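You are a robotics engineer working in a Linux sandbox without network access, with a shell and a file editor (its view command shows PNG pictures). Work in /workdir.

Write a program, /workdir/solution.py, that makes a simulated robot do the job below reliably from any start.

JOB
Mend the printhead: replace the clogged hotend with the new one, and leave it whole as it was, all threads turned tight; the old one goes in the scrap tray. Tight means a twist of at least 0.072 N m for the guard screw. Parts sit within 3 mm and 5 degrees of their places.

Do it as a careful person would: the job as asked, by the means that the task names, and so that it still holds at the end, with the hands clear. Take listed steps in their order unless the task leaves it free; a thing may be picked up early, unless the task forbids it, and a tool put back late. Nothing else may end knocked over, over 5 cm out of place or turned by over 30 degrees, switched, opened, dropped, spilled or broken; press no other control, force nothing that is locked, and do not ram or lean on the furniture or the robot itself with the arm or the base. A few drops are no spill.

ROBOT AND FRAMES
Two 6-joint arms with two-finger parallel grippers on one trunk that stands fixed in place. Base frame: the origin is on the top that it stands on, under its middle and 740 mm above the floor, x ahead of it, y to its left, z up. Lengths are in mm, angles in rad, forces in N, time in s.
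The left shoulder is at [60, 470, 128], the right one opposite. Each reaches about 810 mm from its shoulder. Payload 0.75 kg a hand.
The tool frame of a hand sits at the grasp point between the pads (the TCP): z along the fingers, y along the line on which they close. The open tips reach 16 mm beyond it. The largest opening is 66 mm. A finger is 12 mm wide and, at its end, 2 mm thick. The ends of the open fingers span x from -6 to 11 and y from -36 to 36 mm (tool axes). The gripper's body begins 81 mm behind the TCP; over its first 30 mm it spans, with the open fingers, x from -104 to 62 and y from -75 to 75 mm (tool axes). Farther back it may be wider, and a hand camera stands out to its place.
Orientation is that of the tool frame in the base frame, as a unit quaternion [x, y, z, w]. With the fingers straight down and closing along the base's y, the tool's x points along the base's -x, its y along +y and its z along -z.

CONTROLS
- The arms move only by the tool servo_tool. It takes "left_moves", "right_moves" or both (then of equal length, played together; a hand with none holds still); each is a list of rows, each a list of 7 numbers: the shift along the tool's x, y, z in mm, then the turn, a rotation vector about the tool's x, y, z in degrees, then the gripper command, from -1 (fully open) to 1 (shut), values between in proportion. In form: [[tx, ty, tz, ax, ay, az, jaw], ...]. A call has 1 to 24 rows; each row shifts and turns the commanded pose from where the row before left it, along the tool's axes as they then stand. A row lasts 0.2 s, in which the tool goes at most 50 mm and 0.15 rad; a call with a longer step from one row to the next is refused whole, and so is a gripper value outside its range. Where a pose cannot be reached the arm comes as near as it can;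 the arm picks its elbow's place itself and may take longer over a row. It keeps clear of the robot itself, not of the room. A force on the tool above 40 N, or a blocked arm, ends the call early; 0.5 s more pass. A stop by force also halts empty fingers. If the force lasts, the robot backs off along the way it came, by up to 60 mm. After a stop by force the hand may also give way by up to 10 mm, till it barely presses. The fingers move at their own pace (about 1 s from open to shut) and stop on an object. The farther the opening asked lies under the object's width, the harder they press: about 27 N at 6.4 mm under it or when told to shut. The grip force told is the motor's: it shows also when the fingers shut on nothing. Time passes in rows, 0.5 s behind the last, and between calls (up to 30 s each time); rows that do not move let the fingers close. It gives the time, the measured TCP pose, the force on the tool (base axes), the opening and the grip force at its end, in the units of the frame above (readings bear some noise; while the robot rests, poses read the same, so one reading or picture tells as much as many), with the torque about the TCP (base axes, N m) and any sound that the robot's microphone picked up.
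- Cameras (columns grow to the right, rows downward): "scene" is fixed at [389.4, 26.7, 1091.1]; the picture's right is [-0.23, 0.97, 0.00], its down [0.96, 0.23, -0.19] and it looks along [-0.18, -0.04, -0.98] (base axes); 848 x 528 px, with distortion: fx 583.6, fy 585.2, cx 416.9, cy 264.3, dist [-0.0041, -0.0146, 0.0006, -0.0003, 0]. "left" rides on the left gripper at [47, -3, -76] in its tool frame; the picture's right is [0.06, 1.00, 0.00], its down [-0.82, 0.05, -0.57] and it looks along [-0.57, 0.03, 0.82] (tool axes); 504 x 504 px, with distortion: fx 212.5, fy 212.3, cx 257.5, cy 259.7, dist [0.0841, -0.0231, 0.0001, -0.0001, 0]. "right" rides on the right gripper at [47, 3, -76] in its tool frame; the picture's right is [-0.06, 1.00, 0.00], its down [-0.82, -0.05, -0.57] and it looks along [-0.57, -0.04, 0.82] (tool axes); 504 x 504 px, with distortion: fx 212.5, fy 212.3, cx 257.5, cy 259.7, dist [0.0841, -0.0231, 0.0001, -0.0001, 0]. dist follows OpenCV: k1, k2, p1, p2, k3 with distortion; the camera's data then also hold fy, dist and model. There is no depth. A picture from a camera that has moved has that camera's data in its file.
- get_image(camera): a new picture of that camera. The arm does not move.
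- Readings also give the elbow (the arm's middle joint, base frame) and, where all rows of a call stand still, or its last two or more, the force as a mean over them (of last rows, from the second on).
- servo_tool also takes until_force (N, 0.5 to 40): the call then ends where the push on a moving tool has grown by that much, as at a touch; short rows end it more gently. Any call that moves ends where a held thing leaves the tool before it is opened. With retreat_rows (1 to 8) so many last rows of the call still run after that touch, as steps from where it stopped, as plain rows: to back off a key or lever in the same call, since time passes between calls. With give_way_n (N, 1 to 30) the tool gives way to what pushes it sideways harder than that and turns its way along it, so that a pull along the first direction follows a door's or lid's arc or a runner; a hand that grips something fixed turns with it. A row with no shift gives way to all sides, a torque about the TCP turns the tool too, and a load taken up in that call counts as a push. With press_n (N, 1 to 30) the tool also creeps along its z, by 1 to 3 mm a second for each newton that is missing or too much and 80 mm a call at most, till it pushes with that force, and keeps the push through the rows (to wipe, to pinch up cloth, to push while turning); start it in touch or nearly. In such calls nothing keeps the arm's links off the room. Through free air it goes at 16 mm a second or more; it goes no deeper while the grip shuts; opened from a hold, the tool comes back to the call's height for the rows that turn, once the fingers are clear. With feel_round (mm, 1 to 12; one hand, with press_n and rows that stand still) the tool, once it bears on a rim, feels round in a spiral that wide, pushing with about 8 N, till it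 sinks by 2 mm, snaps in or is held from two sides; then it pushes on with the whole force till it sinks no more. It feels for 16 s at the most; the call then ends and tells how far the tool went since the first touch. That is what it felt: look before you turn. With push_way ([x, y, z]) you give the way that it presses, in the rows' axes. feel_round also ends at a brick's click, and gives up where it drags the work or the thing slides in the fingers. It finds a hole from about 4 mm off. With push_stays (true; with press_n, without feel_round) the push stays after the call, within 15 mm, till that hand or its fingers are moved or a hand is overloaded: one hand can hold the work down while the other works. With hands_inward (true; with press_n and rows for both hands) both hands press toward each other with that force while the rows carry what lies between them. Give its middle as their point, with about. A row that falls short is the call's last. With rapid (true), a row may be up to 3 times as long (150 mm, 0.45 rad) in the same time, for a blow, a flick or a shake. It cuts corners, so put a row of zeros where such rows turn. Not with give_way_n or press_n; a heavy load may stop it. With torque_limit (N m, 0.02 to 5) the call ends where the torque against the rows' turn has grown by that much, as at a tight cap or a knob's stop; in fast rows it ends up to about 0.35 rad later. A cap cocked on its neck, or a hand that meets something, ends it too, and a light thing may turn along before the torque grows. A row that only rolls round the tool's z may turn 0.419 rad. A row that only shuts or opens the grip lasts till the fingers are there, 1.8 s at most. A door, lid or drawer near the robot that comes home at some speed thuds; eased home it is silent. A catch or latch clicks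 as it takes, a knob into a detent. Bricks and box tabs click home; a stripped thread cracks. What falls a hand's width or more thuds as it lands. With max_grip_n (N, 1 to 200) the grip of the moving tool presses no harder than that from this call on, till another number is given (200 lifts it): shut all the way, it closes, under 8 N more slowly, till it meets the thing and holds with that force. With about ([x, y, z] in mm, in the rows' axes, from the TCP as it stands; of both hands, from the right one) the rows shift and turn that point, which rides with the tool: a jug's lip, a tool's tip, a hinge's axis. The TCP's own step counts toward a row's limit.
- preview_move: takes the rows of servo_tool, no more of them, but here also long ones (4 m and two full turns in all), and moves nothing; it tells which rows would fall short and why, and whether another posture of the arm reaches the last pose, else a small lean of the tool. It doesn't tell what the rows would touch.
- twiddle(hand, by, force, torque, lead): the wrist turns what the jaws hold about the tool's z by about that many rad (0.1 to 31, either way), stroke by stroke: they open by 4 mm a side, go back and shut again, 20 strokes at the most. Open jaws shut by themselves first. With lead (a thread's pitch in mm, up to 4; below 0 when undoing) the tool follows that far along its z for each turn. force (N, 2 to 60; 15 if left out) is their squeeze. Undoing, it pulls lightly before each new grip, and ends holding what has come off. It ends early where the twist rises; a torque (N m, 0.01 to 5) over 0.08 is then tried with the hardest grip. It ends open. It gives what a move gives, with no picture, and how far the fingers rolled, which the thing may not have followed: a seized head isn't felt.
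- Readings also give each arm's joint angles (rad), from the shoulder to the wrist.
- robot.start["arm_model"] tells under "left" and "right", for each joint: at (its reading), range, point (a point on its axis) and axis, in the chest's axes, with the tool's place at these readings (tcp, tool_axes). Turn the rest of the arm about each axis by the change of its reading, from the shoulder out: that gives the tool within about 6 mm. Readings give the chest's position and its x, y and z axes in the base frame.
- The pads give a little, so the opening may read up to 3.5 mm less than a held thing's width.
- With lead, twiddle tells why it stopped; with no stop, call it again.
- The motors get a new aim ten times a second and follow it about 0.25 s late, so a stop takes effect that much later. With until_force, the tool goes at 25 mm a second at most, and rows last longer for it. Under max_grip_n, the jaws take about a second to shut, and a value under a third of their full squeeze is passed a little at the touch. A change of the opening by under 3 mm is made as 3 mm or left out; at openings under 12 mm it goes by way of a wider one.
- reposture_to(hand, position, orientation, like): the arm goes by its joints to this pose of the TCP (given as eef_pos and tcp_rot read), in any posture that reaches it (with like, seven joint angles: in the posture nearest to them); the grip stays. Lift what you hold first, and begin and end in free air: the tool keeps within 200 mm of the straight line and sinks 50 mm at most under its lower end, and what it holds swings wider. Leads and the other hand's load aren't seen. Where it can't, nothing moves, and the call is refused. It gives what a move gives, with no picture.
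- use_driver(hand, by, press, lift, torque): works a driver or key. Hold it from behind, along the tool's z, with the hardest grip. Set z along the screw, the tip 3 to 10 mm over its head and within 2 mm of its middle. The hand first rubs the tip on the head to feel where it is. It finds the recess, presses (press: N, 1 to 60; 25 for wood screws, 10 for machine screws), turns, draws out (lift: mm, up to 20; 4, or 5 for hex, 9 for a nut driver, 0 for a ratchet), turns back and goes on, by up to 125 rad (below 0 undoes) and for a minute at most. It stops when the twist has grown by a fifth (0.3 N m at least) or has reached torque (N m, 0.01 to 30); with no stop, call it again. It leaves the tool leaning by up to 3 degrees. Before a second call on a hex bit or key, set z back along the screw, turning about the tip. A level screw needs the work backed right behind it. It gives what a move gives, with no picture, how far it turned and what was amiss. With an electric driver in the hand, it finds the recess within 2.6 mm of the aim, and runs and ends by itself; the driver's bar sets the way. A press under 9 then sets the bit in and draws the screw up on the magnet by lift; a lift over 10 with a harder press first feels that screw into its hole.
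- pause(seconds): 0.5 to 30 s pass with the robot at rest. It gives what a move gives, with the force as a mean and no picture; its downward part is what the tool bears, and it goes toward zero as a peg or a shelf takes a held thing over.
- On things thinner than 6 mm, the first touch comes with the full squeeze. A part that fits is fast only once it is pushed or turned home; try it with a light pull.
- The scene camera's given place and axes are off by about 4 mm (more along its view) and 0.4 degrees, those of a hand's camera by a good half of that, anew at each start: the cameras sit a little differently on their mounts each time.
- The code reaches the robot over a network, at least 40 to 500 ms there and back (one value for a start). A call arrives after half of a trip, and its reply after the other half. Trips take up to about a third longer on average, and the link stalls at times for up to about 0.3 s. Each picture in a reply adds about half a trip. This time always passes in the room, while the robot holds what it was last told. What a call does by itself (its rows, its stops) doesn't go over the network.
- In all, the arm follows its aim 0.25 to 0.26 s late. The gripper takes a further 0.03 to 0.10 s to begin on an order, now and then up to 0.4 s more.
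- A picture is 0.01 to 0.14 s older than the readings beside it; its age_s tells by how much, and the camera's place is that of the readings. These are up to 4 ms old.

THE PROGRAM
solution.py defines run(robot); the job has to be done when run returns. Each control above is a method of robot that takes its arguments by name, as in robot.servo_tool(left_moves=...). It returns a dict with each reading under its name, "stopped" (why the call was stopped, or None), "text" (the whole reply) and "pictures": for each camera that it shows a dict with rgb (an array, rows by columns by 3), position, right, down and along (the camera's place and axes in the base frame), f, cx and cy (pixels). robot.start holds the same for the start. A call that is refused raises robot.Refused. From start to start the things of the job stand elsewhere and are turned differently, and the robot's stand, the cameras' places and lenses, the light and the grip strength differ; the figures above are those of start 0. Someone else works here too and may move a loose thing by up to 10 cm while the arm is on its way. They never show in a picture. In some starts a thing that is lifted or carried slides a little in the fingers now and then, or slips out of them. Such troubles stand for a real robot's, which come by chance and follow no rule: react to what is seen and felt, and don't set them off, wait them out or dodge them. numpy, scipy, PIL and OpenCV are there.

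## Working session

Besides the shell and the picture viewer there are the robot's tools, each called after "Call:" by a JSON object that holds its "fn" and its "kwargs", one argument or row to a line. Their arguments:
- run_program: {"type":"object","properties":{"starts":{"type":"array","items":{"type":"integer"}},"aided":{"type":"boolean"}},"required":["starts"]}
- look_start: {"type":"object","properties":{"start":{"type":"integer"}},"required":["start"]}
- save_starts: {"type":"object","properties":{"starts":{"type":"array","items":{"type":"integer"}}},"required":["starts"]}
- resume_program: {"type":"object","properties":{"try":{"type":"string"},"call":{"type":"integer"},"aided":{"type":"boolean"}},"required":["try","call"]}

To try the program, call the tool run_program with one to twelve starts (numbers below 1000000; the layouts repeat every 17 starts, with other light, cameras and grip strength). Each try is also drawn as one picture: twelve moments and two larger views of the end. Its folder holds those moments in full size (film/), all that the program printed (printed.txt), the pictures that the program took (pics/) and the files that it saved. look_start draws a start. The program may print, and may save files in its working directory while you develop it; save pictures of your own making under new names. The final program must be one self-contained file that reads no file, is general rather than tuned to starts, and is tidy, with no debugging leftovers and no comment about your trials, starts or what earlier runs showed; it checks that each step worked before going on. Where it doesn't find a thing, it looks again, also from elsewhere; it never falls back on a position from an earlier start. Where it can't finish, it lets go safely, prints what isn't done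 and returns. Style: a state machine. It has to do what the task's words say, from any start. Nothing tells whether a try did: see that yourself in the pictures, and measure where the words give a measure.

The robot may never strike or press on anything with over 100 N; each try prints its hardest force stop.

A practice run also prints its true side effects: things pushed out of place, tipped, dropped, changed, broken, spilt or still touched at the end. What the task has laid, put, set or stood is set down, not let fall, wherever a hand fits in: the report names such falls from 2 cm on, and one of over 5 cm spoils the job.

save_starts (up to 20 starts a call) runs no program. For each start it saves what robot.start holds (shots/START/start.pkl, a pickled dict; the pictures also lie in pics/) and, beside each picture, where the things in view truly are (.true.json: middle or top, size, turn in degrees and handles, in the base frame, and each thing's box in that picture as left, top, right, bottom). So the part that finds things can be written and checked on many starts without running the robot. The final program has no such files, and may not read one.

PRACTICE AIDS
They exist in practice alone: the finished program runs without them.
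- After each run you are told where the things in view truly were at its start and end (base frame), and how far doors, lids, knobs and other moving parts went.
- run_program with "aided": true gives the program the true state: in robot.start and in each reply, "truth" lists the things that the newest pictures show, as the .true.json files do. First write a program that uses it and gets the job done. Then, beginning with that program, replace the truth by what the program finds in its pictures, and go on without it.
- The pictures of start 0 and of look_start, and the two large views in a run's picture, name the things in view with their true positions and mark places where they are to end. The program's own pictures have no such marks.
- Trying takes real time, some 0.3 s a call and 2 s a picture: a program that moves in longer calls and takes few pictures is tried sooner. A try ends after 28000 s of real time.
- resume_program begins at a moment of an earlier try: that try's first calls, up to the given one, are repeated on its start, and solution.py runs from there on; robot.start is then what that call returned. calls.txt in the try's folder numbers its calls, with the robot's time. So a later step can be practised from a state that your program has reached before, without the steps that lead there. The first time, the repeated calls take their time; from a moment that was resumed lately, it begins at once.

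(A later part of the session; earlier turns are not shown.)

```bash
cd /workdir; cat src/60_job.py | sed -n 1,500p
```

```text
# --------------------------------------------------------------------------- the job

STEPS = ("survey", "calibrate", "unscrew", "guard_off", "duct_off", "clamp_off", "old_out", "scrap", "fetch_new", "new_in",
         "clamp_on", "duct_on", "guard_on", "tighten", "finish")
PAD = shift(-3.8, 0, 0)
NECK, SKIRT = (POST_X, 0, 35), (-29, 0, 52)
BLOCK_TOP, DRIVER_REST, DRIVER_WIDTH, DRIVER_WEIGHT = 70.0, 6.0, 41.3, 4.5
SEATED = (0.4, 0.4, 0.4, 0.005, 0.005, 0.008)
ASKEW = (4, 4, 4, 0.1, 0.1, 0.1)
JOLTED = (0.8, 0.8, 0.15, 0.002, 0.002, 0.015)
FAINT = 0.25
SHY = (-2.5, 0)
HEAD_GLEAM = ((0.35, 0.5), (0.4, 0.15))
HOTEND_LEANS = ((-8, 0), (15, 0), (-25, 0), (-8, 12), (-8, -12), (15, 12), (15, -12), (38, 0), (-38, 0))
RETRY_OFFSETS = ((0, 0), (0, 0), (0.6, 0), (-0.6, 0), (0, 0.7), (0, -0.7), (1.2, 0), (-1.2, 0))


class Part(Thing):
    """A part of the printhead, and how it is handled.

    foot is its lowest height when seated, pinch where the fingertips take it, width what the jaws then read,
    meets how far above its seat it first touches what guides it, guided from where on it finds its seat by itself,
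    and catch where it may catch on the posts.
    """

    def __init__(self, name, shape, foot, pinch, yaw, width, opening, meets, guided, catch=0, leans=((0, 0),)):
        super().__init__(name, shape, -foot)
        self.width, self.opening, self.meets, self.guided, self.catch = width, opening, meets, guided, catch
        self.lift = 66 - foot + 4 * (shape is GUARD)
        uprights = [downward(pinch, (yaw + turn) * DEG) @ shift(0, 0, -TIP) @ PAD for turn in (0, 180)]
        self.grasps = [about(pinch, spin(X, roll * DEG) @ spin(Y, lean * DEG)) @ upright for lean, roll in leans for upright in uprights]


class Screw(Thing):
    def __init__(self, name, side):
        super().__init__(name, SCREW)
        self.seat, self.state, self.height = shift(POST_X, side * POST_Y), "unknown", 0.0

    def stands(self, height, state):
        """Notes how far the screw stands above its tight place in the guard."""
        self.place, self.height, self.state = self.seat @ shift(0, 0, height), height, state
        self.loosen((0.4, 0.4, 0.6, 0.005, 0.005, 0.008))


class Job:
    """The state machine. Each state does one step, checks it, and names the next state."""

    def __init__(self, robot):
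        self.robot = robot
        self.arms = [Arm(robot, "left"), Arm(robot, "right")]
        self.near, self.far = self.arms
        self.near.other, self.far.other = self.far, self.near
        self.nest, self.carriage = Thing("printhead", NEST), Thing("carriage", CARRIAGE)
        self.guard = Part("fan guard", GUARD, 50, (-26, 0, 51), 90, 51, 66, 7, 1.5)
        self.duct = Part("fan duct", DUCT, 10, (-29, 0, 44.4), 90, 44.9, 54, 14, 11, catch=1)
        self.clamp = Part("neck clamp", CLAMP, 29.3, (-7, 0, 35), 90, 12.7, 30, 22, 19, catch=5)
        self.old = Part("clogged hotend", OLD_HOTEND, 12, (-31, 0, 19), 180, 20.8, 38, 7, 4, leans=HOTEND_LEANS)
        self.new = Part("new hotend", NEW_HOTEND, 12, (-31, 0, 19), 180, 20.8, 38, 7, 4, leans=HOTEND_LEANS)
        self.fan = Thing("small fan", FAN)
        self.screws = [Screw("left guard screw", 1), Screw("right guard screw", -1)]
        self.driver, self.block = Thing("electric driver", DRIVER, DRIVER_REST), Thing("tool block", BLOCK)
        self.tray, self.leaflet = Thing("scrap tray", TRAY), Thing("leaflet", LEAFLET)
        self.driver.width = DRIVER_WIDTH
        self.new.grip_play[3] = 0.1
        self.bench = Bench(robot, self.arms, self.nest, [
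            self.nest, self.carriage, self.old, self.new, self.clamp, self.duct, self.fan, self.guard, *self.screws,
            self.driver, self.block, self.tray, self.leaflet])
        self.room = None
        self.bar = self.bar_as_found = self.driver_yaw = None

    def run(self, state="survey"):
        failures = dict.fromkeys(STEPS, 0)
        while state != "done":
            following = self.attempt(getattr(self, state))
            failures[state] += following is None or following != "done" and STEPS.index(following) <= STEPS.index(state)
            if failures[state] > 5:
                return self.give_up(state)
            state = following or state
        print("Done: the new hotend is in, the guard screws are tight, and the clogged hotend lies in the scrap tray.")

    # ---- states

    def survey(self):
        """Lifts both hands, and finds the printhead and what stands in the way."""
        for arm in self.arms:
            arm.hold()
            self.rise(arm)
        self.bench.find(self.nest, shape=PRINTHEAD)
        self.carriage.put(self.nest.pose, self.nest, JOLTED)
        for part in (self.old, self.clamp, self.duct, self.guard):
            part.put(self.nest.pose, self.carriage, SEATED)
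        self.fan.put(self.nest.pose, self.duct, SEATED)
        for screw in self.screws:
            screw.put(self.nest.pose @ screw.seat, self.guard, SEATED)
        self.near, self.far = sorted(self.arms, key=lambda arm: norm(arm.shoulder - self.nest.middle))
        pictures = [self.bench.scene_picture()] + [arm.picture() for arm in self.arms]
        for thing in (self.leaflet, self.block, self.driver, self.tray, self.new):
            self.bench.spot(thing, pictures)
        return "calibrate"

    def calibrate(self):
        """Learns on the printhead what each arm's readings are off by, and then places all things anew."""
        guard = self.guard.middle
        self.near.stand_doubt = np.array([15, 15, 3, 0.003, 0.003, 0.02])
        self.learn_arm(self.near, [[self.near.facing(guard, turn + twist, tilt, distance + more) for more in (0, 40, 90) for twist in (0, -turn / 3)]
                                   for turn, tilt, distance in ((0, 0, 230), (85, 0, 160), (-85, 0, 160), (0, 25, 180))])
        change = self.near.anchor()
        self.bench.scene_change = change @ self.bench.scene_change
        for thing in self.bench.things:
            thing.place = change @ thing.place if thing.on is None else thing.place
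        self.near.stand_doubt = self.far.stand_doubt
        self.bench.travel(self.near, self.bench.perch(self.near))
        guard = self.guard.middle
        self.learn_arm(self.far, [[self.far.facing(guard, turn, tilt, distance) for distance in (210, 250, 300, 360) for turn in turns]
                                  for tilt, turns in ((15, (0, 20, -20)), (38, (0, 15, -15)), (25, (35, -35, 20, -20)))])
        self.look_round()
        return "unscrew"

    def unscrew(self):
        self.work_screws("loose")
        return "guard_off"

    def guard_off(self):
        if self.guard.on is self.carriage:
            self.map_room()
            self.take(self.near, self.guard)
            if not self.draw_off(self.guard):
                for screw in self.screws:
                    screw.state = "unknown"
                return "unscrew"
        self.park(self.guard, self.near)
        return "duct_off"

    def duct_off(self):
        self.remove(self.duct)
        self.park(self.duct, self.near)
        return "clamp_off"

    def clamp_off(self):
        self.remove(self.clamp)
        self.park(self.clamp, self.near)
        return "old_out"

    def old_out(self):
        if self.old.on is self.carriage:
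            self.map_room()
        self.remove(self.old, self.old.grasps[:2])
        if self.old.on is self.near:
            self.hand_over(self.old, self.near, self.far, self.old.grasps)
        return "scrap"

    def scrap(self):
        """Sets the clogged hotend down in the tray, and sees that it lies there."""
        bench, far, old = self.bench, self.far, self.old
        if old.on in (self.carriage, self.near):
            return "old_out"
        if old.on is None and not self.in_tray(old):
            if self.grasp_for(far, old, old.pose, old.grasps) is None:
                self.map_room()
                self.pick_up(self.near, old)
                return "old_out"
            bench.travel(self.near, bench.perch(self.near))
            self.pick_up(far, old)
        if old.on is far:
            self.lay(far, old, self.place_in_tray())
            self.tray.loosen(SPOTTED)
            old.loosen(SPOTTED)
        if self.tray.vague or old.vague:
            bench.visit(self.tray)
            bench.visit(old, least=FAINT)
        if not self.in_tray(old):
            raise Trouble("the clogged hotend does not lie in the tray")
        bench.travel(far, bench.perch(far))
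        return "fetch_new"

    def fetch_new(self):
        """Sees to it that the new hotend lies where the near hand can take it the right way round."""
        new, wanted = self.new, self.new.grasps[:1]
        if new.on is None:
            self.bench.visit(new)
            if self.grasp_for(self.near, new, new.pose, wanted, least=9) is None:
                able = ((arm, new.grasps[:count]) for count, least in ((2, 9), (6, 9), (14, 9), (14, 4), (18, 4)) for arm in (self.near, self.far)
                        if self.grasp_for(arm, new, new.pose, new.grasps[:count], least) is not None)
                self.map_room()
                arm, grasps = next(able, (self.far, new.grasps))
                self.pick_up(arm, new, grasps)
        if new.on in self.arms:
            holder = new.on
            self.hand_over(new, holder, self.near, wanted)
            self.bench.travel(holder, self.bench.perch(holder))
        return "new_in"

    def new_in(self):
        if self.new.on is None and self.grasp_for(self.near, self.new, self.new.pose, self.new.grasps[:1]) is None:
            return "fetch_new"
        self.install(self.new, self.new.grasps[:1])
        return "clamp_on"

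    def clamp_on(self):
        self.install(self.clamp)
        return "duct_on"

    def duct_on(self):
        self.install(self.duct)
        return "guard_on"

    def guard_on(self):
        self.install(self.guard)
        self.inspect_guard()
        return "tighten"

    def tighten(self):
        self.work_screws("tight")
        return "finish"

    def finish(self):
        """Takes the hands clear, and has a last look at the printhead and the tray."""
        self.check_seated(self.guard)
        self.look_round()
        self.scrap()
        for arm in self.arms:
            self.bench.travel(arm, self.bench.perch(arm), FULL_OPENING)
        return "done"

    # ---- getting one's bearings

    def rise(self, arm):
        """Lifts the hand out of whatever it is among, leaning the arm back where it is far out, and takes it to its perch."""
        path = [arm.joints(arm.read)]
        while arm.forward(path[-1])[2, 3] < 330:
            _, wrist, tool = arm.links(path[-1])
            far_out = norm((wrist - arm.shoulder)[:2]) > 260
            path.append(path[-1] - (0, 0.04, 0, 0, 0, 0) if far_out else arm.joints(shift(0, 0, 20) @ tool))
        arm.follow(path, FULL_OPENING)
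        self.bench.travel(arm, self.bench.perch(arm), FULL_OPENING)

    def learn_arm(self, arm, views):
        """Looks at the printhead from one pose out of each list of views."""
        chosen = [poses[0] for poses in (self.bench.choose(arm, ([view] for view in options), good=45, least=20) for options in views) if poses]
        if not any(self.bench.travel(arm, view) and arm.calibrate_camera() for view in chosen):
            raise Trouble(f"the {arm.side} camera does not show its fingers")
        for view in chosen:
            self.bench.travel(arm, view)
            doubt = ((14, 0.07), (6, 0.04), (3, 0.015))[min(len(arm.sightings), 2)]
            self.bench.observe(arm, hand=doubt)
        if len(arm.sightings) < 2:
            raise Trouble(f"the {arm.side} camera does not show the printhead")

    def look_round(self, fallen=()):
        """Takes the hands to their perches, and looks again for all that stands loose on the table.

        A part that has fallen over the printhead, and does not show beside it, is looked for on the carriage.
        """
        bench = self.bench
        perched = [arm for arm in (self.far, self.near)
                   if bench.travel(arm, bench.perch(arm), None if bench.load(arm) else FULL_OPENING, must=False)]
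        pictures = [arm.picture() for arm in perched if not bench.load(arm)] + [bench.scene_picture()]
        if self.leaflet.place is None:
            bench.spot(self.leaflet, pictures)
        loose = [thing for thing in (self.block, self.driver, self.tray, self.guard, self.duct, self.clamp, self.new, self.old)
                 if thing.on is None]
        missing = [thing for thing in loose if not bench.spot(thing, pictures, None if thing.place is None else 150)]
        for thing in loose:
            if thing in fallen and (np.abs(apply(inverse(self.nest.pose), thing.middle)[:2]) < (72, 55)).all():
                frame = level(thing.pose, 0) if thing is self.new and thing not in missing else self.carriage.pose
                thing.put(frame, self.carriage, SEATED if thing is self.old else ASKEW)
            elif thing in missing and thing.vague:
                bench.find(thing)

    def map_room(self):
        """Notes where the table is bare."""
        for arm in self.arms:
            self.bench.travel(arm, self.bench.perch(arm), FULL_OPENING)
        self.room = Room([arm.picture() for arm in self.arms] + [self.bench.scene_picture()])

    # ---- taking and laying parts

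    def grasp_for(self, arm, part, frame, grasps, least=4):
        """The best of the grasps for a part that lies at frame, or None."""
        ignore = [part, arm.other] + [self.nest] * int(part.on is self.carriage)
        options = ([frame @ grasp, shift(0, 0, 45) @ frame @ grasp] for grasp in grasps)
        poses = self.bench.choose(arm, options, 16, least, ignore=ignore, opening=part.opening, table=False, laden=False)
        return poses and inverse(frame) @ poses[0]

    def take(self, arm, part, grasps=None):
        """Shuts the fingers on a part, where it sits or lies."""
        bench, seated = self.bench, part.on is self.carriage
        opening = part.opening + 18 * (seated and part in (self.old, self.new))
        grasps = sorted(grasps or part.grasps, key=lambda grasp: (round(1 + grasp[2, 2], 3), abs(arm.joints(part.pose @ grasp)[5]) > 2.2))
        for _ in range(4):
            grasp = self.grasp_for(arm, part, part.pose, grasps)
            if grasp is None:
                raise Trouble(f"the {arm.side} hand cannot get at the {part.name}")
            bench.travel(arm, shift(0, 0, 45) @ part.pose @ grasp, opening)
            if not seated:
                part.doubt = part.doubt + np.diag(ON_TABLE) ** 2
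            if seated and self.carriage_lifted(arm):
                self.seat_carriage()
            elif seated or bench.sight(arm, part):
                break
        else:
            raise Trouble(f"the {part.name} does not stay in one place")
        on_ground = 4 * (part is self.guard and not seated)
        for _ in range(3):
            arm.move(shift(0, 0, 17) @ part.pose @ grasp, 14)
            if not seated:
                part.loosen((1.5, 1.5, 1, 0.006, 0.006, 0.03))
            if bench.observe(arm, part)[part] < 0.45 and not seated:
                raise Trouble(f"the {part.name} is gone from under the hand")
            if not seated:
                part.place[2, 3] = max(part.place[2, 3], part.rest - 1.5)
            arm.settle(shift(0, 0, on_ground) @ part.pose @ grasp, 1.2 if on_ground else 0.7, 5, (0, 0, TIP))
            if on_ground:
                arm.nudge(-2 * Z, -4 * Z)
            if abs(arm.grip(0) - part.width) < 2.5:
                return part.put(part.pose, arm, part.grip_play * IN_HAND)
            arm.grip(opening)
        if not seated:
            part.loosen(SPOTTED)
        raise Trouble(f"the fingers did not shut on the {part.name} as they should")

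    def pick_up(self, arm, part, grasps=None):
        self.take(arm, part, grasps)
        arm.move(shift(0, 0, 35) @ arm.pose, 12)
        self.check_hold(arm, part)

    def check_hold(self, arm, thing):
        """Makes sure that a thing is still in the fingers, and sees how it lies there now."""
        if arm.opening < thing.width - 4:
            raise Trouble(f"the {thing.name} has slipped from the fingers")
        if thing is self.old:
            return
        picture, before, fits = arm.picture(), thing.place, []
        for doubt in (IN_HAND, (5, 5, 5, 0.15, 0.15, 0.15)):
            thing.put(arm.pose @ before, arm, thing.grip_play * doubt)
            share = self.bench.observe(arm, thing, picture=picture)[thing]
            fits.append((share - 0.08 * len(fits), thing.place, thing.doubt))
            if share > 0.7:
                break
        _, thing.place, thing.doubt = max(fits, key=lambda fit: fit[0])

    def raised(self, part):
        """How far a part is above its seat, in line with the posts."""
        return apply(inverse(self.carriage.pose) @ part.pose, NECK)[2] - NECK[2]

    def carriage_lifted(self, arm, *subjects):
        """Tells, by a look, whether the carriage has come up out of its nest."""
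        carriage = self.carriage
        carriage.place = level(carriage.place, 0)
        carriage.loosen((0.8, 0.8, 1.5, 0.025, 0.025, 0.015))
        self.bench.observe(arm, *subjects)
        if carriage.place[2, 3] > 1.5 or tilt_of(carriage.place) > 0.025:
            return True
        carriage.place = level(carriage.place, 0)
        carriage.loosen(JOLTED)
        return False

    def seat_carriage(self):
        """Takes the carriage by its motor, and draws it off the nest's rim so that it sinks back."""
        arm, carriage = self.near, self.carriage
        grasps = [downward((56, 0, 31), yaw) @ shift(0, 0, -TIP) @ PAD for yaw in (0, np.pi)]
        poses = self.bench.choose(arm, ([shift(0, 0, up) @ carriage.pose @ grasp for up in (0, 45)] for grasp in grasps),
                                  ignore=[self.nest], opening=FULL_OPENING, table=False)
        if not poses:
            raise Trouble("the near hand cannot get at the motor")
        grasp = inverse(carriage.pose) @ poses[0]
        self.bench.travel(arm, poses[1], FULL_OPENING)
        if not self.carriage_lifted(arm):
            return
        arm.move(shift(0, 0, 17) @ carriage.pose @ grasp, 14)
        arm.settle(carriage.pose @ grasp, 1.0, 3)
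        arm.grip(0)
        held = inverse(carriage.pose) @ arm.pose
        rounds = [shift(radius * np.cos(angle), radius * np.sin(angle), height) for radius, angle, height
                  in zip(np.linspace(4, 0, 17), np.arange(17) * np.pi / 4, np.linspace(7, 0, 17))]
        arm.follow([arm.joints(arm.reading_for(self.nest.pose @ step @ held)) for step in rounds], touch=True)
        arm.ease()
        arm.grip(FULL_OPENING)
        arm.move(shift(0, 0, 45) @ arm.pose, 12)
        carriage.place = np.eye(4)

    def draw_off(self, part):
        """Lifts a part that the fingers hold off the carriage, swaying it where it catches. If it won't come, lets go."""
        arm, start = self.near, self.near.pose
        posts, axes = apply(self.carriage.pose, (POST_X, 0, 42)), self.carriage.pose[:3, :3]
        height = part.catch + 4.5

        def lag():
            return start[2, 3] + height - arm.pose[2, 3]

        def sway():
            heights = np.minimum(height + np.linspace(-lag(), lag(), 14), height)
            tilts = [3 * DEG * axes @ (np.sin(angle), np.cos(angle), 0) for angle in np.arange(14) * np.pi / 4]
            arm.follow([arm.joints(arm.reading_for(shift(0, 0, up) @ about(posts, pose(turn=tilt)) @ start))
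                        for up, tilt in [*zip(heights, tilts), *[(height, 0 * Z)] * 2]], touch=True)

        while height < part.meets + 9:
            if not part.catch or height > part.catch + 5:
                arm.move(shift(0, 0, height) @ start, 2.5, touch=True)
            for _ in range(3):
                if part.catch and lag() > 2.3:
                    sway()
            lifted = (lag() > 2.3 or height > part.meets + 4) and self.carriage_lifted(arm, part)
            if lifted and self.raised(part) < part.catch + 5:
                arm.move(shift(0, 0, 1) @ start, 3, touch=True)
                self.let_go(arm, part, self.carriage.pose, self.carriage)
                return False
            height += 2.5 if lag() > 2.3 else 4.5
        arm.move(shift(0, 0, part.lift) @ start, 8)
        self.check_hold(arm, part)
        return True

    def remove(self, part, grasps=None):
        """Takes a part off the carriage, with a fresh grip as often as it binds."""
        for _ in range(6):
            if part.on is not self.carriage:
                return
            self.take(self.near, part, grasps)
            self.draw_off(part)
        if part.on is self.carriage:
            raise Trouble(f"the {part.name} does not come off")

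    def let_go(self, arm, part, frame, on=None):
        arm.ease()
        arm.grip(part.opening)
        part.put(frame, on, SEATED if on is self.carriage else ON_TABLE)
        arm.move(shift(0, 0, 45) @ arm.pose, 12)

    def lay(self, arm, part, frame):
        """Sets a part down at a level pose, feeling for the ground."""
        def aim(height):
            return shift(0, 0, height) @ frame @ inverse(part.place)

        self.bench.travel(arm, aim(45))
        self.check_hold(arm, part)
        arm.move(aim(7), 13)
        for height in (-1, -3.5, -6):
            before = arm.pose[2, 3]
            arm.move(aim(height), 2.5, touch=True)
            if arm.pose[2, 3] - aim(height)[2, 3] > 1.8 or before - arm.pose[2, 3] < 0.7:
                break
        if arm.pose[2, 3] - aim(0)[2, 3] > 8:
            raise Trouble(f"something is in the way under the {part.name}")
        self.let_go(arm, part, level(part.pose, frame[2, 3]))

    def free_spot(self, arm, part, towards, yaws, suits=lambda frame: True):
        """A place on the bare table, as near to a point as may be, for the part that a hand holds."""
        fingers = np.array([(0, side * (part.opening / 2 + 8), TIP) for side in (1, -1)])
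        footprint = np.vstack([part.shape.points, apply(inverse(part.place), fingers)])
        waiting = [thing.middle[:2] for thing in (self.new, self.old) if thing.on is None]
        cells = grid(np.arange(-150, 450, 15), np.arange(-420, 421, 15))
        cells = cells[self.room(cells) > 14]

        def options():
            for cell in cells[np.argsort(np.linalg.norm(cells - towards, axis=1))][:500]:
                for yaw in yaws:
                    frame = flat(*cell, yaw, part.rest) @ shift(-part.grasps[0][0, 3])
                    points = apply(frame, footprint)
                    if self.room(points).min() > 13 and all(np.linalg.norm(points[:, :2] - other, axis=1).min() > 75 for other in waiting):
                        poses = [shift(0, 0, up) @ frame @ inverse(part.place) for up in (0, 50)]
                        if all(map(arm.reaches, poses)) and suits(frame):
                            yield poses

        poses = self.bench.choose(arm, options(), 26, 8, opening=part.opening, table=False)
        if not poses:
            raise Trouble(f"no room on the table for the {part.name}")
        return poses[0] @ part.place

    def park(self, part, arm):
        """Lays the part that a hand holds on the table, on that hand's side of the printhead."""
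        if part.on is arm:
            side = unit(arm.shoulder[:2] - self.nest.middle[:2])
            yaws = yaw_of(self.nest.pose) + np.array([0, 45, -45, 90, -90]) * DEG
            self.lay(arm, part, self.free_spot(arm, part, apply(self.nest.pose, GUARD.mark)[:2] + 130 * side, yaws))
            self.bench.sight(arm, part)

    def hand_over(self, part, giver, taker, grasps):
        """Lays a hotend down where the taker can get at it by one of the grasps."""
        def suits(frame):
            return self.grasp_for(taker, part, frame, grasps, least=14) is not None

        yaws = yaw_of(part.pose) + np.array([0, 45, -45, 90, -90, 135, -135, 180]) * DEG
        self.lay(giver, part, self.free_spot(giver, part, (self.nest.middle[0], 0), yaws, suits))
        self.bench.sight(giver, part)

    def in_tray(self, hotend):
        ends = apply(inverse(self.tray.pose) @ hotend.pose, [(-62, 0, 23), (-2, 0, 23)])
        return (np.abs(ends[:, :2]) < (62, 52)).all()

    def place_in_tray(self):
        """Brings the clogged hotend over the tray, wherever that now stands, and gives the pose for it there."""
        bench, far, old = self.bench, self.far, self.old
        for _ in range(4):
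            frames = (self.tray.pose @ flat(x, y, yaw * DEG, 4 + old.rest) @ shift(32)
                      for x, y in ((0, 0), (12, 0), (-12, 0), (0, 8), (0, -8)) for yaw in range(0, 360, 30))
            options = sorted(([shift(0, 0, up) @ frame @ inverse(old.place) for up in (0, 70)] for frame in frames),
                             key=lambda poses: abs(far.joints(poses[0])[5]) // 0.9)
            poses = bench.choose(far, options, opening=old.opening, ignore=[self.tray], table=False)
```

```bash
cd /workdir; cat src/60_job.py | sed -n 500,980p
```

```text
            poses = bench.choose(far, options, opening=old.opening, ignore=[self.tray], table=False)
            if not poses:
                raise Trouble("no way into the scrap tray")
            bench.travel(far, poses[1])
            self.tray.doubt = self.tray.doubt + np.diag(ON_TABLE) ** 2
            if bench.sight(far, self.tray):
                return poses[0] @ old.place
        raise Trouble("the scrap tray does not stay in one place")

    # ---- putting parts in

    def install(self, part, grasps=None):
        """Takes a part from the table, or off again if it sits askew, and lowers it onto its seat."""
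        arm = self.near
        self.remove(part, grasps)
        if part.on is not arm:
            self.pick_up(arm, part, grasps)
        self.bench.travel(arm, self.above_seat(part, part.lift + 6))
        self.check_hold(arm, part)
        if part is self.guard:
            self.land_guard()
        else:
            self.land(part)
        self.let_go(arm, part, self.carriage.pose, self.carriage)
        self.check_seated(part)

    def above_seat(self, part, height, offset=SHY):
        """The hand's pose that has a part so high over its seat."""
        return self.carriage.pose @ shift(*offset, height) @ inverse(part.place)

    def come_down(self, part, target, within, tries):
        self.near.settle(target, within, tries, apply(part.place, NECK), self.carriage.pose[:3, :3] @ (*SHY, 10))

    def land(self, part):
        self.near.move(self.above_seat(part, part.meets + 7), 10)
        for offset in np.subtract(RETRY_OFFSETS, (0.9 * (part is self.new), 0)):
            self.check_hold(self.near, part)
            self.come_down(part, self.above_seat(part, part.meets + 2, offset), 0.5, 4)
            if self.lower(part) < part.guided:
                return
            self.near.move(self.above_seat(part, part.meets + 4, offset), 4)
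        raise Trouble(f"the {part.name} does not find its seat")

    def screw_misses(self):
        """How far, by a look, the screws in the held guard are off their posts: first the one under the camera."""
        guard, side = self.guard, int(np.sign(self.guard.place[0, 1]))
        guard.loosen((0.4, 0.4, 0.4, 0.008, 0.008, 0.008))
        proud = shift(0, 0, max(0, THREAD - self.raised(guard)))
        screws = self.screws[::side]
        for screw in screws:
            screw.put(guard.pose @ screw.seat @ proud, guard, (1.3, 1.3, 0.1, 0.002, 0.002, 0.002))
        shares = self.bench.observe(self.near, guard, *screws)
        misses = np.array([apply(inverse(self.carriage.pose), screw.middle)[:2] - screw.seat[:2, 3] for screw in screws])
        misses[[shares[screw] < 0.45 for screw in screws]] = 9
        return misses - np.multiply(HEAD_GLEAM, (1, side))

    def screws_in_posts(self, leeway=1.25):
        first, second = self.screw_misses()
        return norm(first) < leeway and norm(second - first) < leeway

    def land_guard(self):
        """Lowers the screws into their posts, and then the guard over the fan.

        A screw that has missed is drawn straight up again before it has room to topple.
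        """
        arm, guard = self.near, self.guard
        for side, offset in zip(itertools.cycle((1, -1)), RETRY_OFFSETS):
            if self.raised(guard) > guard.meets:
                self.aim_screws(offset)
            for height, leeway in ((guard.meets - 1.2, 1.6), (THREAD + 0.6, 1.25)):
                for _ in range(5):
                    if self.raised(guard) > height + 0.4:
                        arm.dip(min(1.2, self.raised(guard) - height))
                if not self.screws_in_posts(leeway):
                    arm.dip(self.raised(guard) - guard.meets - 4, 6)
                    break
            else:
                self.land_skirt(side)
                if self.guard_gap() < 2:
                    return
        raise Trouble("the fan guard does not find its seat")

    def aim_screws(self, offset):
        """The screws hang loosely in the guard, so it is they that are brought over the posts."""
        arm, guard, carriage = self.near, self.guard, self.carriage
        arm.move(shift(0, 0, max(0, guard.meets + 9 - self.raised(guard))) @ arm.pose, 3)
        arm.move(self.above_seat(guard, guard.lift, (-26, 0)), 10)
        carriage.loosen(JOLTED)
        self.check_hold(arm, guard)
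        arm.move(self.above_seat(guard, guard.meets + 10), 10)
        self.come_down(guard, self.above_seat(guard, guard.meets + 5, (0, 0)), 1.0, 3)
        wanted, aims = np.array(offset) - (arm.dip_drift(2.3) @ carriage.pose[:3, :3])[:2], []
        for attempt in range(7):
            misses = self.screw_misses() - wanted
            if np.abs(misses).max() > 6:
                raise Trouble("a screw does not hang in the guard")
            askew = np.sign(guard.place[0, 1]) * (misses[0, 0] - misses[1, 0])
            if attempt and norm(misses.mean(0)) + max(0, abs(askew) / 2 - 0.3) < 0.3 + 0.06 * attempt:
                break
            now = inverse(carriage.pose) @ guard.pose
            aims.append([*apply(now, (POST_X, 0, HEAD_TOP))[:2] - (POST_X, 0) - misses.mean(0), yaw_of(now) + 0.7 * askew / (2 * POST_Y)])
            x, y, yaw = np.mean(aims, 0)
            aim = carriage.pose @ shift(x, y, guard.meets + 2.3) @ about(NECK, spin(Z, yaw))
            self.come_down(guard, aim @ inverse(guard.place), 0.45, 4)

    def land_skirt(self, side):
        """Dips a corner of the guard's skirt beside the loose fan, draws it against the fan, and lowers the rest."""
        arm, guard = self.near, self.guard
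        corner, axis = np.array([1, side, 0]), unit(np.array([-0.6 * side, 1, 0]))
        for height, out, dip in ((5.4, 1.5, 0), (5.0, 1.5, 5), (4.8, -1.5, 5), (2.5, -1.5, 1), (-1, 0, 0)):
            tilted = shift(*(out * corner + height * Z)) @ about(SKIRT, spin(axis, dip * DEG))
            arm.move(self.carriage.pose @ tilted @ inverse(guard.place), 2.5, touch=True)
        self.check_hold(arm, guard)

    def guard_gap(self):
        """How far the guard's highest corner is above its seat."""
        return apply(inverse(self.carriage.pose) @ self.guard.pose, grid((-50, -8), (-21, 21), [0]))[:, 2].max()

    def lower(self, part):
        """Lowers a part from just above its guides for as long as it sinks. Gives how high it is left.

        The hotend comes down a little short of its place, and slides on till its groove drops over the saddle.
        """
        arm, height = self.near, part.meets
        arm.nudge(-2.5 * Z, -5.5 * Z)
        for _ in range(4):
            if part is self.new and self.raised(part) > 5:
                arm.nudge(0.7 * self.carriage.pose[:3, 0])
        for _ in range(3):
            if part is not self.new:
                arm.feel(3, 5)
            self.check_hold(arm, part)
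            height, before = self.raised(part), height
            if height < 1 or before - height < 1.5:
                break
            if part is self.new:
                arm.nudge(*np.linspace(0, -(height + 1) * Z, 3)[1:])
        return height

    def check_seated(self, part):
        for _ in range(3):
            part.put(self.carriage.pose, self.carriage, (1, 1, 2.5, 0.03, 0.03, 0.02))
            if not self.carriage_lifted(self.near, part):
                break
            view = self.near.pose
            self.seat_carriage()
            self.bench.travel(self.near, view)
        share = self.bench.observe(self.near, part)[part]
        if share < 0.55 or self.raised(part) > 1.8 + 1.4 * (part is self.clamp) or tilt_of(part.place) > 3 * DEG:
            raise Trouble(f"the {part.name} does not sit right")
        part.put(self.carriage.pose, self.carriage, SEATED)

    # ---- the electric driver

    def work_screws(self, wanted):
        if any(screw.state != wanted for screw in self.screws):
            self.take_driver()
            self.set_bar(wanted == "tight")
            for screw in sorted(self.screws, key=lambda screw: norm(screw.middle - self.far.shoulder)):
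                if screw.state != wanted:
                    self.turn_screw(screw, wanted)
        if self.driver.on is self.far:
            self.set_bar(self.bar_as_found)
            self.stow_driver()
        self.inspect_guard()
        for screw in self.screws:
            if screw.state != wanted:
                raise Trouble(f"the {screw.name} is not {wanted} yet")

    def over(self, screw, height, turn=0.0):
        """The driver's pose with its tip so high over a screw's head."""
        point = screw.middle + Z * height
        return flat(*point[:2], self.far.heading(point) - np.pi / 2 + turn, point[2])

    def read_bar(self, picture):
        """Sees toward which side the bar's red end points, and whether it sticks out."""
        frame = inverse(picture.camera) @ self.driver.pose
        bars = list(itertools.product((1, -1), (False, True)))
        nudged = [frame @ shift(x, 0, z) for x in (0, -1, 1) for z in (0, -1, 1)]
        self.bar = max(bars, key=lambda bar: contrast(picture, bar_shape(*bar), nudged, 1.6).max())

    def face_driver(self, hold):
        """Brings the far hand before one of the two black pads of the driver's square body."""
        bench, far, driver = self.bench, self.far, self.driver
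        if driver.vague:
            driver.put(self.block.pose @ shift(0, 0, DRIVER_REST), doubt=SPOTTED)
        for _ in range(4):
            ways = [way for way in (driver.pose, driver.pose @ spin(Z, np.pi)) if far.reaches(way @ shift(0, 0, BLOCK_TOP + 24) @ hold)]
            ways.sort(key=lambda way: -way[:2, 1] @ (driver.middle - far.shoulder)[:2])
            options = ([way @ hold @ shift(0, 0, -back) for back in (0, 75)] for way in ways)
            poses = bench.choose(far, options, 8, 0, ignore=[driver], opening=FULL_OPENING)
            if not poses:
                raise Trouble("the far hand cannot get at the driver")
            driver.put(poses[0] @ inverse(hold), doubt=(5, 5, 2, 0.03, 0.03, 0.08))
            bench.travel(far, poses[1], FULL_OPENING)
            if bench.sight(far, driver):
                picture = far.picture()
                pad = picture.pixels(apply(driver.pose, grid([0], [-21], (140, 158, 176))))
                if np.median(sample(picture.log, pad) @ GREEN) < 0.3:
                    return
                driver.put(driver.pose @ spin(Z, np.pi / 2))
        raise Trouble("the driver does not stay in one place")

    def take_driver(self):
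        bench, far, driver = self.bench, self.far, self.driver
        if driver.on is far:
            return
        holds = [leaning((0, 0, 146), np.pi / 2, tilt * DEG) for tilt in (36, 40, 44, 48, 52, 56)]
        hold = next((hold for hold in holds if all(far.reaches(self.over(screw, 35) @ hold) for screw in self.screws)), holds[-1])
        self.face_driver(hold)
        far.move(driver.pose @ hold @ shift(0, 0, -38), 14)
        driver.loosen((2, 2, 1.5, 0.02, 0.02, 0.04))
        self.block.put(flat(*apply(driver.pose, (0, 0, 60))[:2], yaw_of(self.block.pose)))
        picture = far.picture()
        if bench.observe(far, driver, self.block, picture=picture)[driver] < 0.5:
            raise Trouble("the driver is gone from before the hand")
        self.read_bar(picture)
        self.bar_as_found = self.bar[1] if self.bar_as_found is None else self.bar_as_found
        yaw = yaw_of(inverse(self.block.pose) @ driver.pose)
        self.driver_yaw = yaw if self.driver_yaw is None else yaw + wrap(2 * (self.driver_yaw - yaw)) / 2
        far.move(driver.pose @ hold, 10, touch=True)
        far.settle(driver.pose @ hold, 0.8, 3)
        if abs(far.grip(0) - driver.width) > 3:
            far.grip(FULL_OPENING)
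            raise Trouble("the fingers did not shut on the driver as they should")
        driver.put(driver.pose, far)
        far.weight, start = DRIVER_WEIGHT, far.pose
        for height, step in ((10, 3), (35, 8), (62, 8), (BLOCK_TOP + 24, 13)):
            far.move(shift(0, 0, height) @ start, step)
        self.check_hold(far, driver)

    def stow_driver(self):
        bench, far, driver, block = self.bench, self.far, self.driver, self.block

        def aim(height, x=0, y=0):
            frames = [block.pose @ spin(Z, self.driver_yaw + turn * DEG) for turn in (0, 20, -20, 180, 90, -90)]
            fitting = (frame for frame in frames
                       if all(far.reaches(frame @ shift(0, 0, z) @ inverse(driver.place)) for z in (0, BLOCK_TOP + 26)))
            return next(fitting, frames[0]) @ shift(x, y, height) @ inverse(driver.place)

        for _ in range(3):
            poses = bench.choose(far, ([aim(BLOCK_TOP + 26, x, y)] for y in (-62, -45) for x in (22, -22)), 14, 0)
            bench.travel(far, poses[0] if poses else aim(BLOCK_TOP + 26))
            self.check_hold(far, driver)
            block.loosen(ON_TABLE)
            if bench.sight(far, block):
                break
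        far.move(aim(BLOCK_TOP + 16), 14)
        tip = driver.place[:3, 3]
        for x, y in ((0, 0), (0, 3.5), (0, -3.5), (3.5, 0), (-3.5, 0), (0, 7), (0, -7)):
            far.move(aim(BLOCK_TOP + 9, x, y), 5)
            far.settle(aim(BLOCK_TOP + 5, x, y), 0.9, 4, tip)
            far.move(aim(BLOCK_TOP - 6, x, y), 3, touch=True)
            if driver.pose[2, 3] < block.pose[2, 3] + BLOCK_TOP - 3:
                break
        else:
            raise Trouble("the driver does not find its hole")
        for height in (BLOCK_TOP - 16, 14, DRIVER_REST - 1):
            far.move(aim(height, x, y), 7 if height > 10 else 3, touch=True)
            if driver.pose[2, 3] > block.pose[2, 3] + height + 6:
                raise Trouble("the driver does not go into its hole")
        far.weight = 0.0
        far.ease()
        far.grip(FULL_OPENING)
        driver.put(level(driver.pose, DRIVER_REST), doubt=(3, 3, 2, 0.03, 0.03, 0.05))
        far.move(far.pose @ shift(0, 0, -75), 14)
        bench.sight(far, driver)

    def set_bar(self, driving):
        """Pinches the bar's end in with the near hand, while the far hand holds the driver out to it."""
        bench, near, far, driver = self.bench, self.near, self.far, self.driver
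        if self.bar[1] == driving:
            return
        side = -self.bar[0] if driving else self.bar[0]
        pinch = leaning((3 * side, -5, 109), -np.pi / 2, 70 * DEG) @ spin(Z, -side * 14 * DEG) @ shift(0, 0, -TIP) @ PAD
        yaw = far.heading(near.shoulder) - np.pi / 2
        stations = [flat(x, y, yaw, z) @ spin(X, 15 * DEG) @ shift(0, 0, -102)
                    for z in (260, 300) for x in (170, 140, 210, 250) for y in (0, 40, -40)]
        near_gap = bench.clearance(near, [far], FULL_OPENING)
        fitting = [station for station in stations
                   if all(near.reaches(tool) and near_gap(near.joints(tool)) > MARGIN for tool in (station @ pinch, station @ pinch @ shift(0, 0, -70)))]
        bench.travel(near, bench.perch(near), FULL_OPENING)
        poses = bench.choose(far, ([station @ inverse(driver.place)] for station in fitting))
        if not poses:
            raise Trouble("no room to switch the driver")
        bench.travel(far, poses[0])
        self.check_hold(far, driver)
        bench.travel(near, driver.pose @ pinch @ shift(0, 0, -70), meet=True)
        for back, doubt in ((32, (5, 5, 5, 0.03, 0.03, 0.03)), (0, (2, 2, 2, 0.02, 0.02, 0.02))):
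            driver.loosen(doubt)
            if bench.observe(near, driver)[driver] < 0.45:
                raise Trouble("the near camera does not show the driver")
            near.move(driver.pose @ pinch @ shift(0, 0, -back), 10)
        near.move(driver.pose @ pinch)
        with contextlib.suppress(Trouble):  # a bar that snaps over may be reported as a lost hold
            for force in (8, 18, 32):
                if near.grip(0, max_grip_n=force) < 47.5 or "click" in near.heard:
                    break
        near.grip(FULL_OPENING, max_grip_n=200)
        near.move(near.pose @ shift(0, 0, -70), 14)
        driver.loosen(IN_HAND)
        picture = near.picture()
        bench.observe(near, driver, picture=picture)
        self.read_bar(picture)
        bench.travel(near, bench.perch(near), meet=True)
        self.check_hold(far, driver)
        if self.bar[1] != driving:
            raise Trouble("the driver's bar did not switch")

    def turn_screw(self, screw, wanted):
        """Sets the bit into a screw under the eyes of both hands, and pushes, which makes the driver run."""
        bench, near, far, driver = self.bench, self.near, self.far, self.driver
        hovers = ([self.over(screw, 24, turn * DEG) @ inverse(driver.place)] for turn in (0, 10, -10, 20, -20))
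        poses = bench.choose(far, hovers, ignore=[self.nest, near])
        if not poses:
            self.stow_driver()
            raise Trouble(f"the driver does not reach the {screw.name}")
        turn = yaw_of(poses[0] @ driver.place) - yaw_of(self.over(screw, 0))

        def aim(height):
            return self.over(screw, height, turn) @ inverse(driver.place)

        def watch(view):
            bench.travel(near, view, FULL_OPENING, meet=True)
            if bench.observe(near, driver, screw)[driver] < 0.45:
                raise Trouble("the near camera does not show the bit")

        bench.travel(far, poses[0])
        self.check_hold(far, driver)
        far.move(aim(12), 6)
        pairs = ([near.facing(screw.middle, side + swing, tilt, distance, 33) for side in (40, -40)]
                 for swing in (0, 20, -20, 40, -40) for distance in (235, 265) for tilt in (22, 12))
        views = bench.choose(near, pairs, 18, 8)
        if not views:
            raise Trouble(f"no clear view of the {screw.name}")
        for _ in range(5):
            views.sort(key=lambda view: norm(view[:3, 3] - near.pose[:3, 3]))
            driver.loosen((2, 2, 2, 0.01, 0.01, 0.01))
            watch(views[0])
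            watch(views[1])
            done = self.set_bit(screw, aim) and self.run_driver(wanted)
            self.draw_bit()
            if done:
                screw.stands(0 if wanted == "tight" else THREAD, wanted)
            else:
                screw.loosen((0.5, 0.5, 2, 0.003, 0.003, 0.003))
            far.move(aim(24 if done else 14), 6)
            self.check_hold(far, driver)
            if done:
                return
        self.stow_driver()
        raise Trouble(f"the {screw.name} does not turn {wanted}")

    @property
    def bit_height(self):
        """How far the bit's tip is above where it stands in a tight screw."""
        return apply(inverse(self.carriage.pose), self.driver.pose[:3, 3])[2] - HEAD_TOP + RECESS

    def set_bit(self, screw, aim):
        """Lowers the bit lightly onto a screw. Tells whether it came to stand in the recess."""
        far, driver = self.far, self.driver
        for within in (1.2, 0.8):
            far.settle(aim(4), within, 3, driver.place[:3, 3])
            self.bench.observe(self.near, driver)
        far.nudge(-3 * Z, -6 * Z, -9 * Z)
        miss = driver.pose[:3, 3] - screw.middle
        return norm(miss[:2]) < 3.6 and -RECESS - 3 < miss[2] < 1.5

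    def run_driver(self, wanted):
        """Pushes on the driver, which makes it run, till its clutch clicks or the screw has risen out of its thread."""
        start, heights = self.driver.pose[:2, 3], []
        for _ in self.far.press([4, 8] + [13] * 16):
            heights.append(self.bit_height)
            if norm(self.driver.pose[:2, 3] - start) > 4:
                break
            if wanted == "tight" and "click" in self.far.heard:
                return heights[-1] < THREAD / 2
            if wanted == "loose" and len(heights) > 7 and heights[-1] - heights[-4] < 0.4:
                return heights[-1] > THREAD / 2 or heights[-1] - min(heights) > 0.8 * THREAD
        return False

    def draw_bit(self):
        """Lifts the bit out of the recess, turning it to and fro so that it does not take the carriage along."""
        far, start, tip = self.far, self.far.pose, self.driver.pose[:3, 3]
        for swing in (2.5, 4, 6):
            steps = [(0, swing), (0, swing), (1, 0.5), (2, swing), (3, 0.5), (4, swing), (4.5, swing / 2), (4.5, swing / 2)]
            far.follow([far.joints(far.reading_for(shift(0, 0, up) @ about(tip, spin(Z, turn * DEG)) @ start))
                        for up, turn in steps], touch=True)
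            if not self.carriage_lifted(self.near, self.driver):
                return
        raise Trouble("the bit sticks in the screw")

    def inspect_guard(self):
        """Looks from two sides whether the guard lies flat, and how far each screw's head stands above its tight place."""
        bench, near, guard = self.bench, self.near, self.guard
        between = apply(guard.pose, (POST_X - 10, 0, HEAD_TOP))
        views = bench.choose(near, ([near.facing(between, swing + side, tilt, distance) for side in (40, -40)]
                                    for distance in (140, 165) for tilt in (28, 18) for swing in (0, 25, -25)))
        if not views:
            raise Trouble("no clear view of the screws")
        guard.put(self.carriage.pose, self.carriage, (1, 1, 1.5, 0.05, 0.05, 0.02))
        for screw in self.screws:
            screw.put(self.carriage.pose @ screw.seat @ shift(0, 0, THREAD / 2), self.carriage, (0.3, 0.3, 2.5, 0.002, 0.002, 0.002))
        shares = []
        for view in views:
            bench.travel(near, view, FULL_OPENING)
            shares.append(bench.observe(near, guard, *self.screws))
        gap, heights = self.guard_gap(), [screw.place[2, 3] for screw in self.screws]
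        guard.put(self.carriage.pose, self.carriage, SEATED)
        for screw, height in zip(self.screws, heights):
            screw.on = guard
            contradicts = height > 2.6 if screw.state == "tight" else height < 1.6
            screw.stands(height, "unknown" if contradicts else screw.state)
        for thing in (guard, *self.screws):
            if max(share[thing] for share in shares) < 0.45:
                raise Trouble(f"the {thing.name} is not to be seen in its place")
        if gap > 2.3:
            raise Trouble("the fan guard does not lie flat")

    # ---- when a step fails

    def recover(self):
        """Notes what the hands have lost, takes them clear, and looks at everything anew."""
        fallen = []
        for arm in self.arms:
            arm.ease()
            for thing in [thing for thing in self.bench.things if thing.on is arm]:
                if arm.opening < thing.width - 4:
                    thing.put(level(thing.pose, thing.rest), doubt=SPOTTED)
                    fallen.append(thing)
                    arm.weight = 0.0
                elif isinstance(thing, Part) and self.on_guides(thing):
                    self.let_go(arm, thing, self.carriage.pose, self.carriage)
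        for arm in (self.near, self.far):
            self.back_off(arm)
        self.look_round(fallen)

    def on_guides(self, part):
        place = apply(inverse(self.carriage.pose) @ part.pose, NECK) - NECK
        return norm(place[:2]) < 2.5 and place[2] < part.guided

    def back_off(self, arm):
        """Draws a hand out from among things: an empty one backward, a laden one upward."""
        laden = bool(self.bench.load(arm))
        gap = self.bench.clearance(arm)
        if not laden:
            arm.grip(np.clip(arm.opening + 14, 30, FULL_OPENING), max_grip_n=200)
        for _ in range(4):
            target = shift(0, 0, 25) @ arm.pose if laden else arm.pose @ shift(0, 0, -25)
            if gap(arm.joints(arm.pose)) > 12 or not arm.reaches(target):
                break
            arm.move(target, 7, touch=True)

    def give_up(self, state):
        """Puts down what the hands hold, takes them clear, and tells what is left to do."""
        for arm in self.arms:
            for thing in [thing for thing in self.bench.things if thing.on is arm]:
                for _ in range(3):
                    if thing.on is arm:
                        self.attempt(self.stow_driver if thing is self.driver else lambda: self.park(thing, arm))
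            self.attempt(lambda: self.bench.travel(arm, self.bench.perch(arm)))
        print("Not done:", ", ".join(STEPS[STEPS.index(state):]))

    def attempt(self, step):
        """Gives what a step gives; if it fails, says why and recovers as far as that goes."""
        for action in (step, self.recover, self.recover):
            try:
                return action()
            except (Trouble, self.robot.Refused) as trouble:
                print("Trouble:", trouble)


def run(robot):
    Job(robot).run()
```

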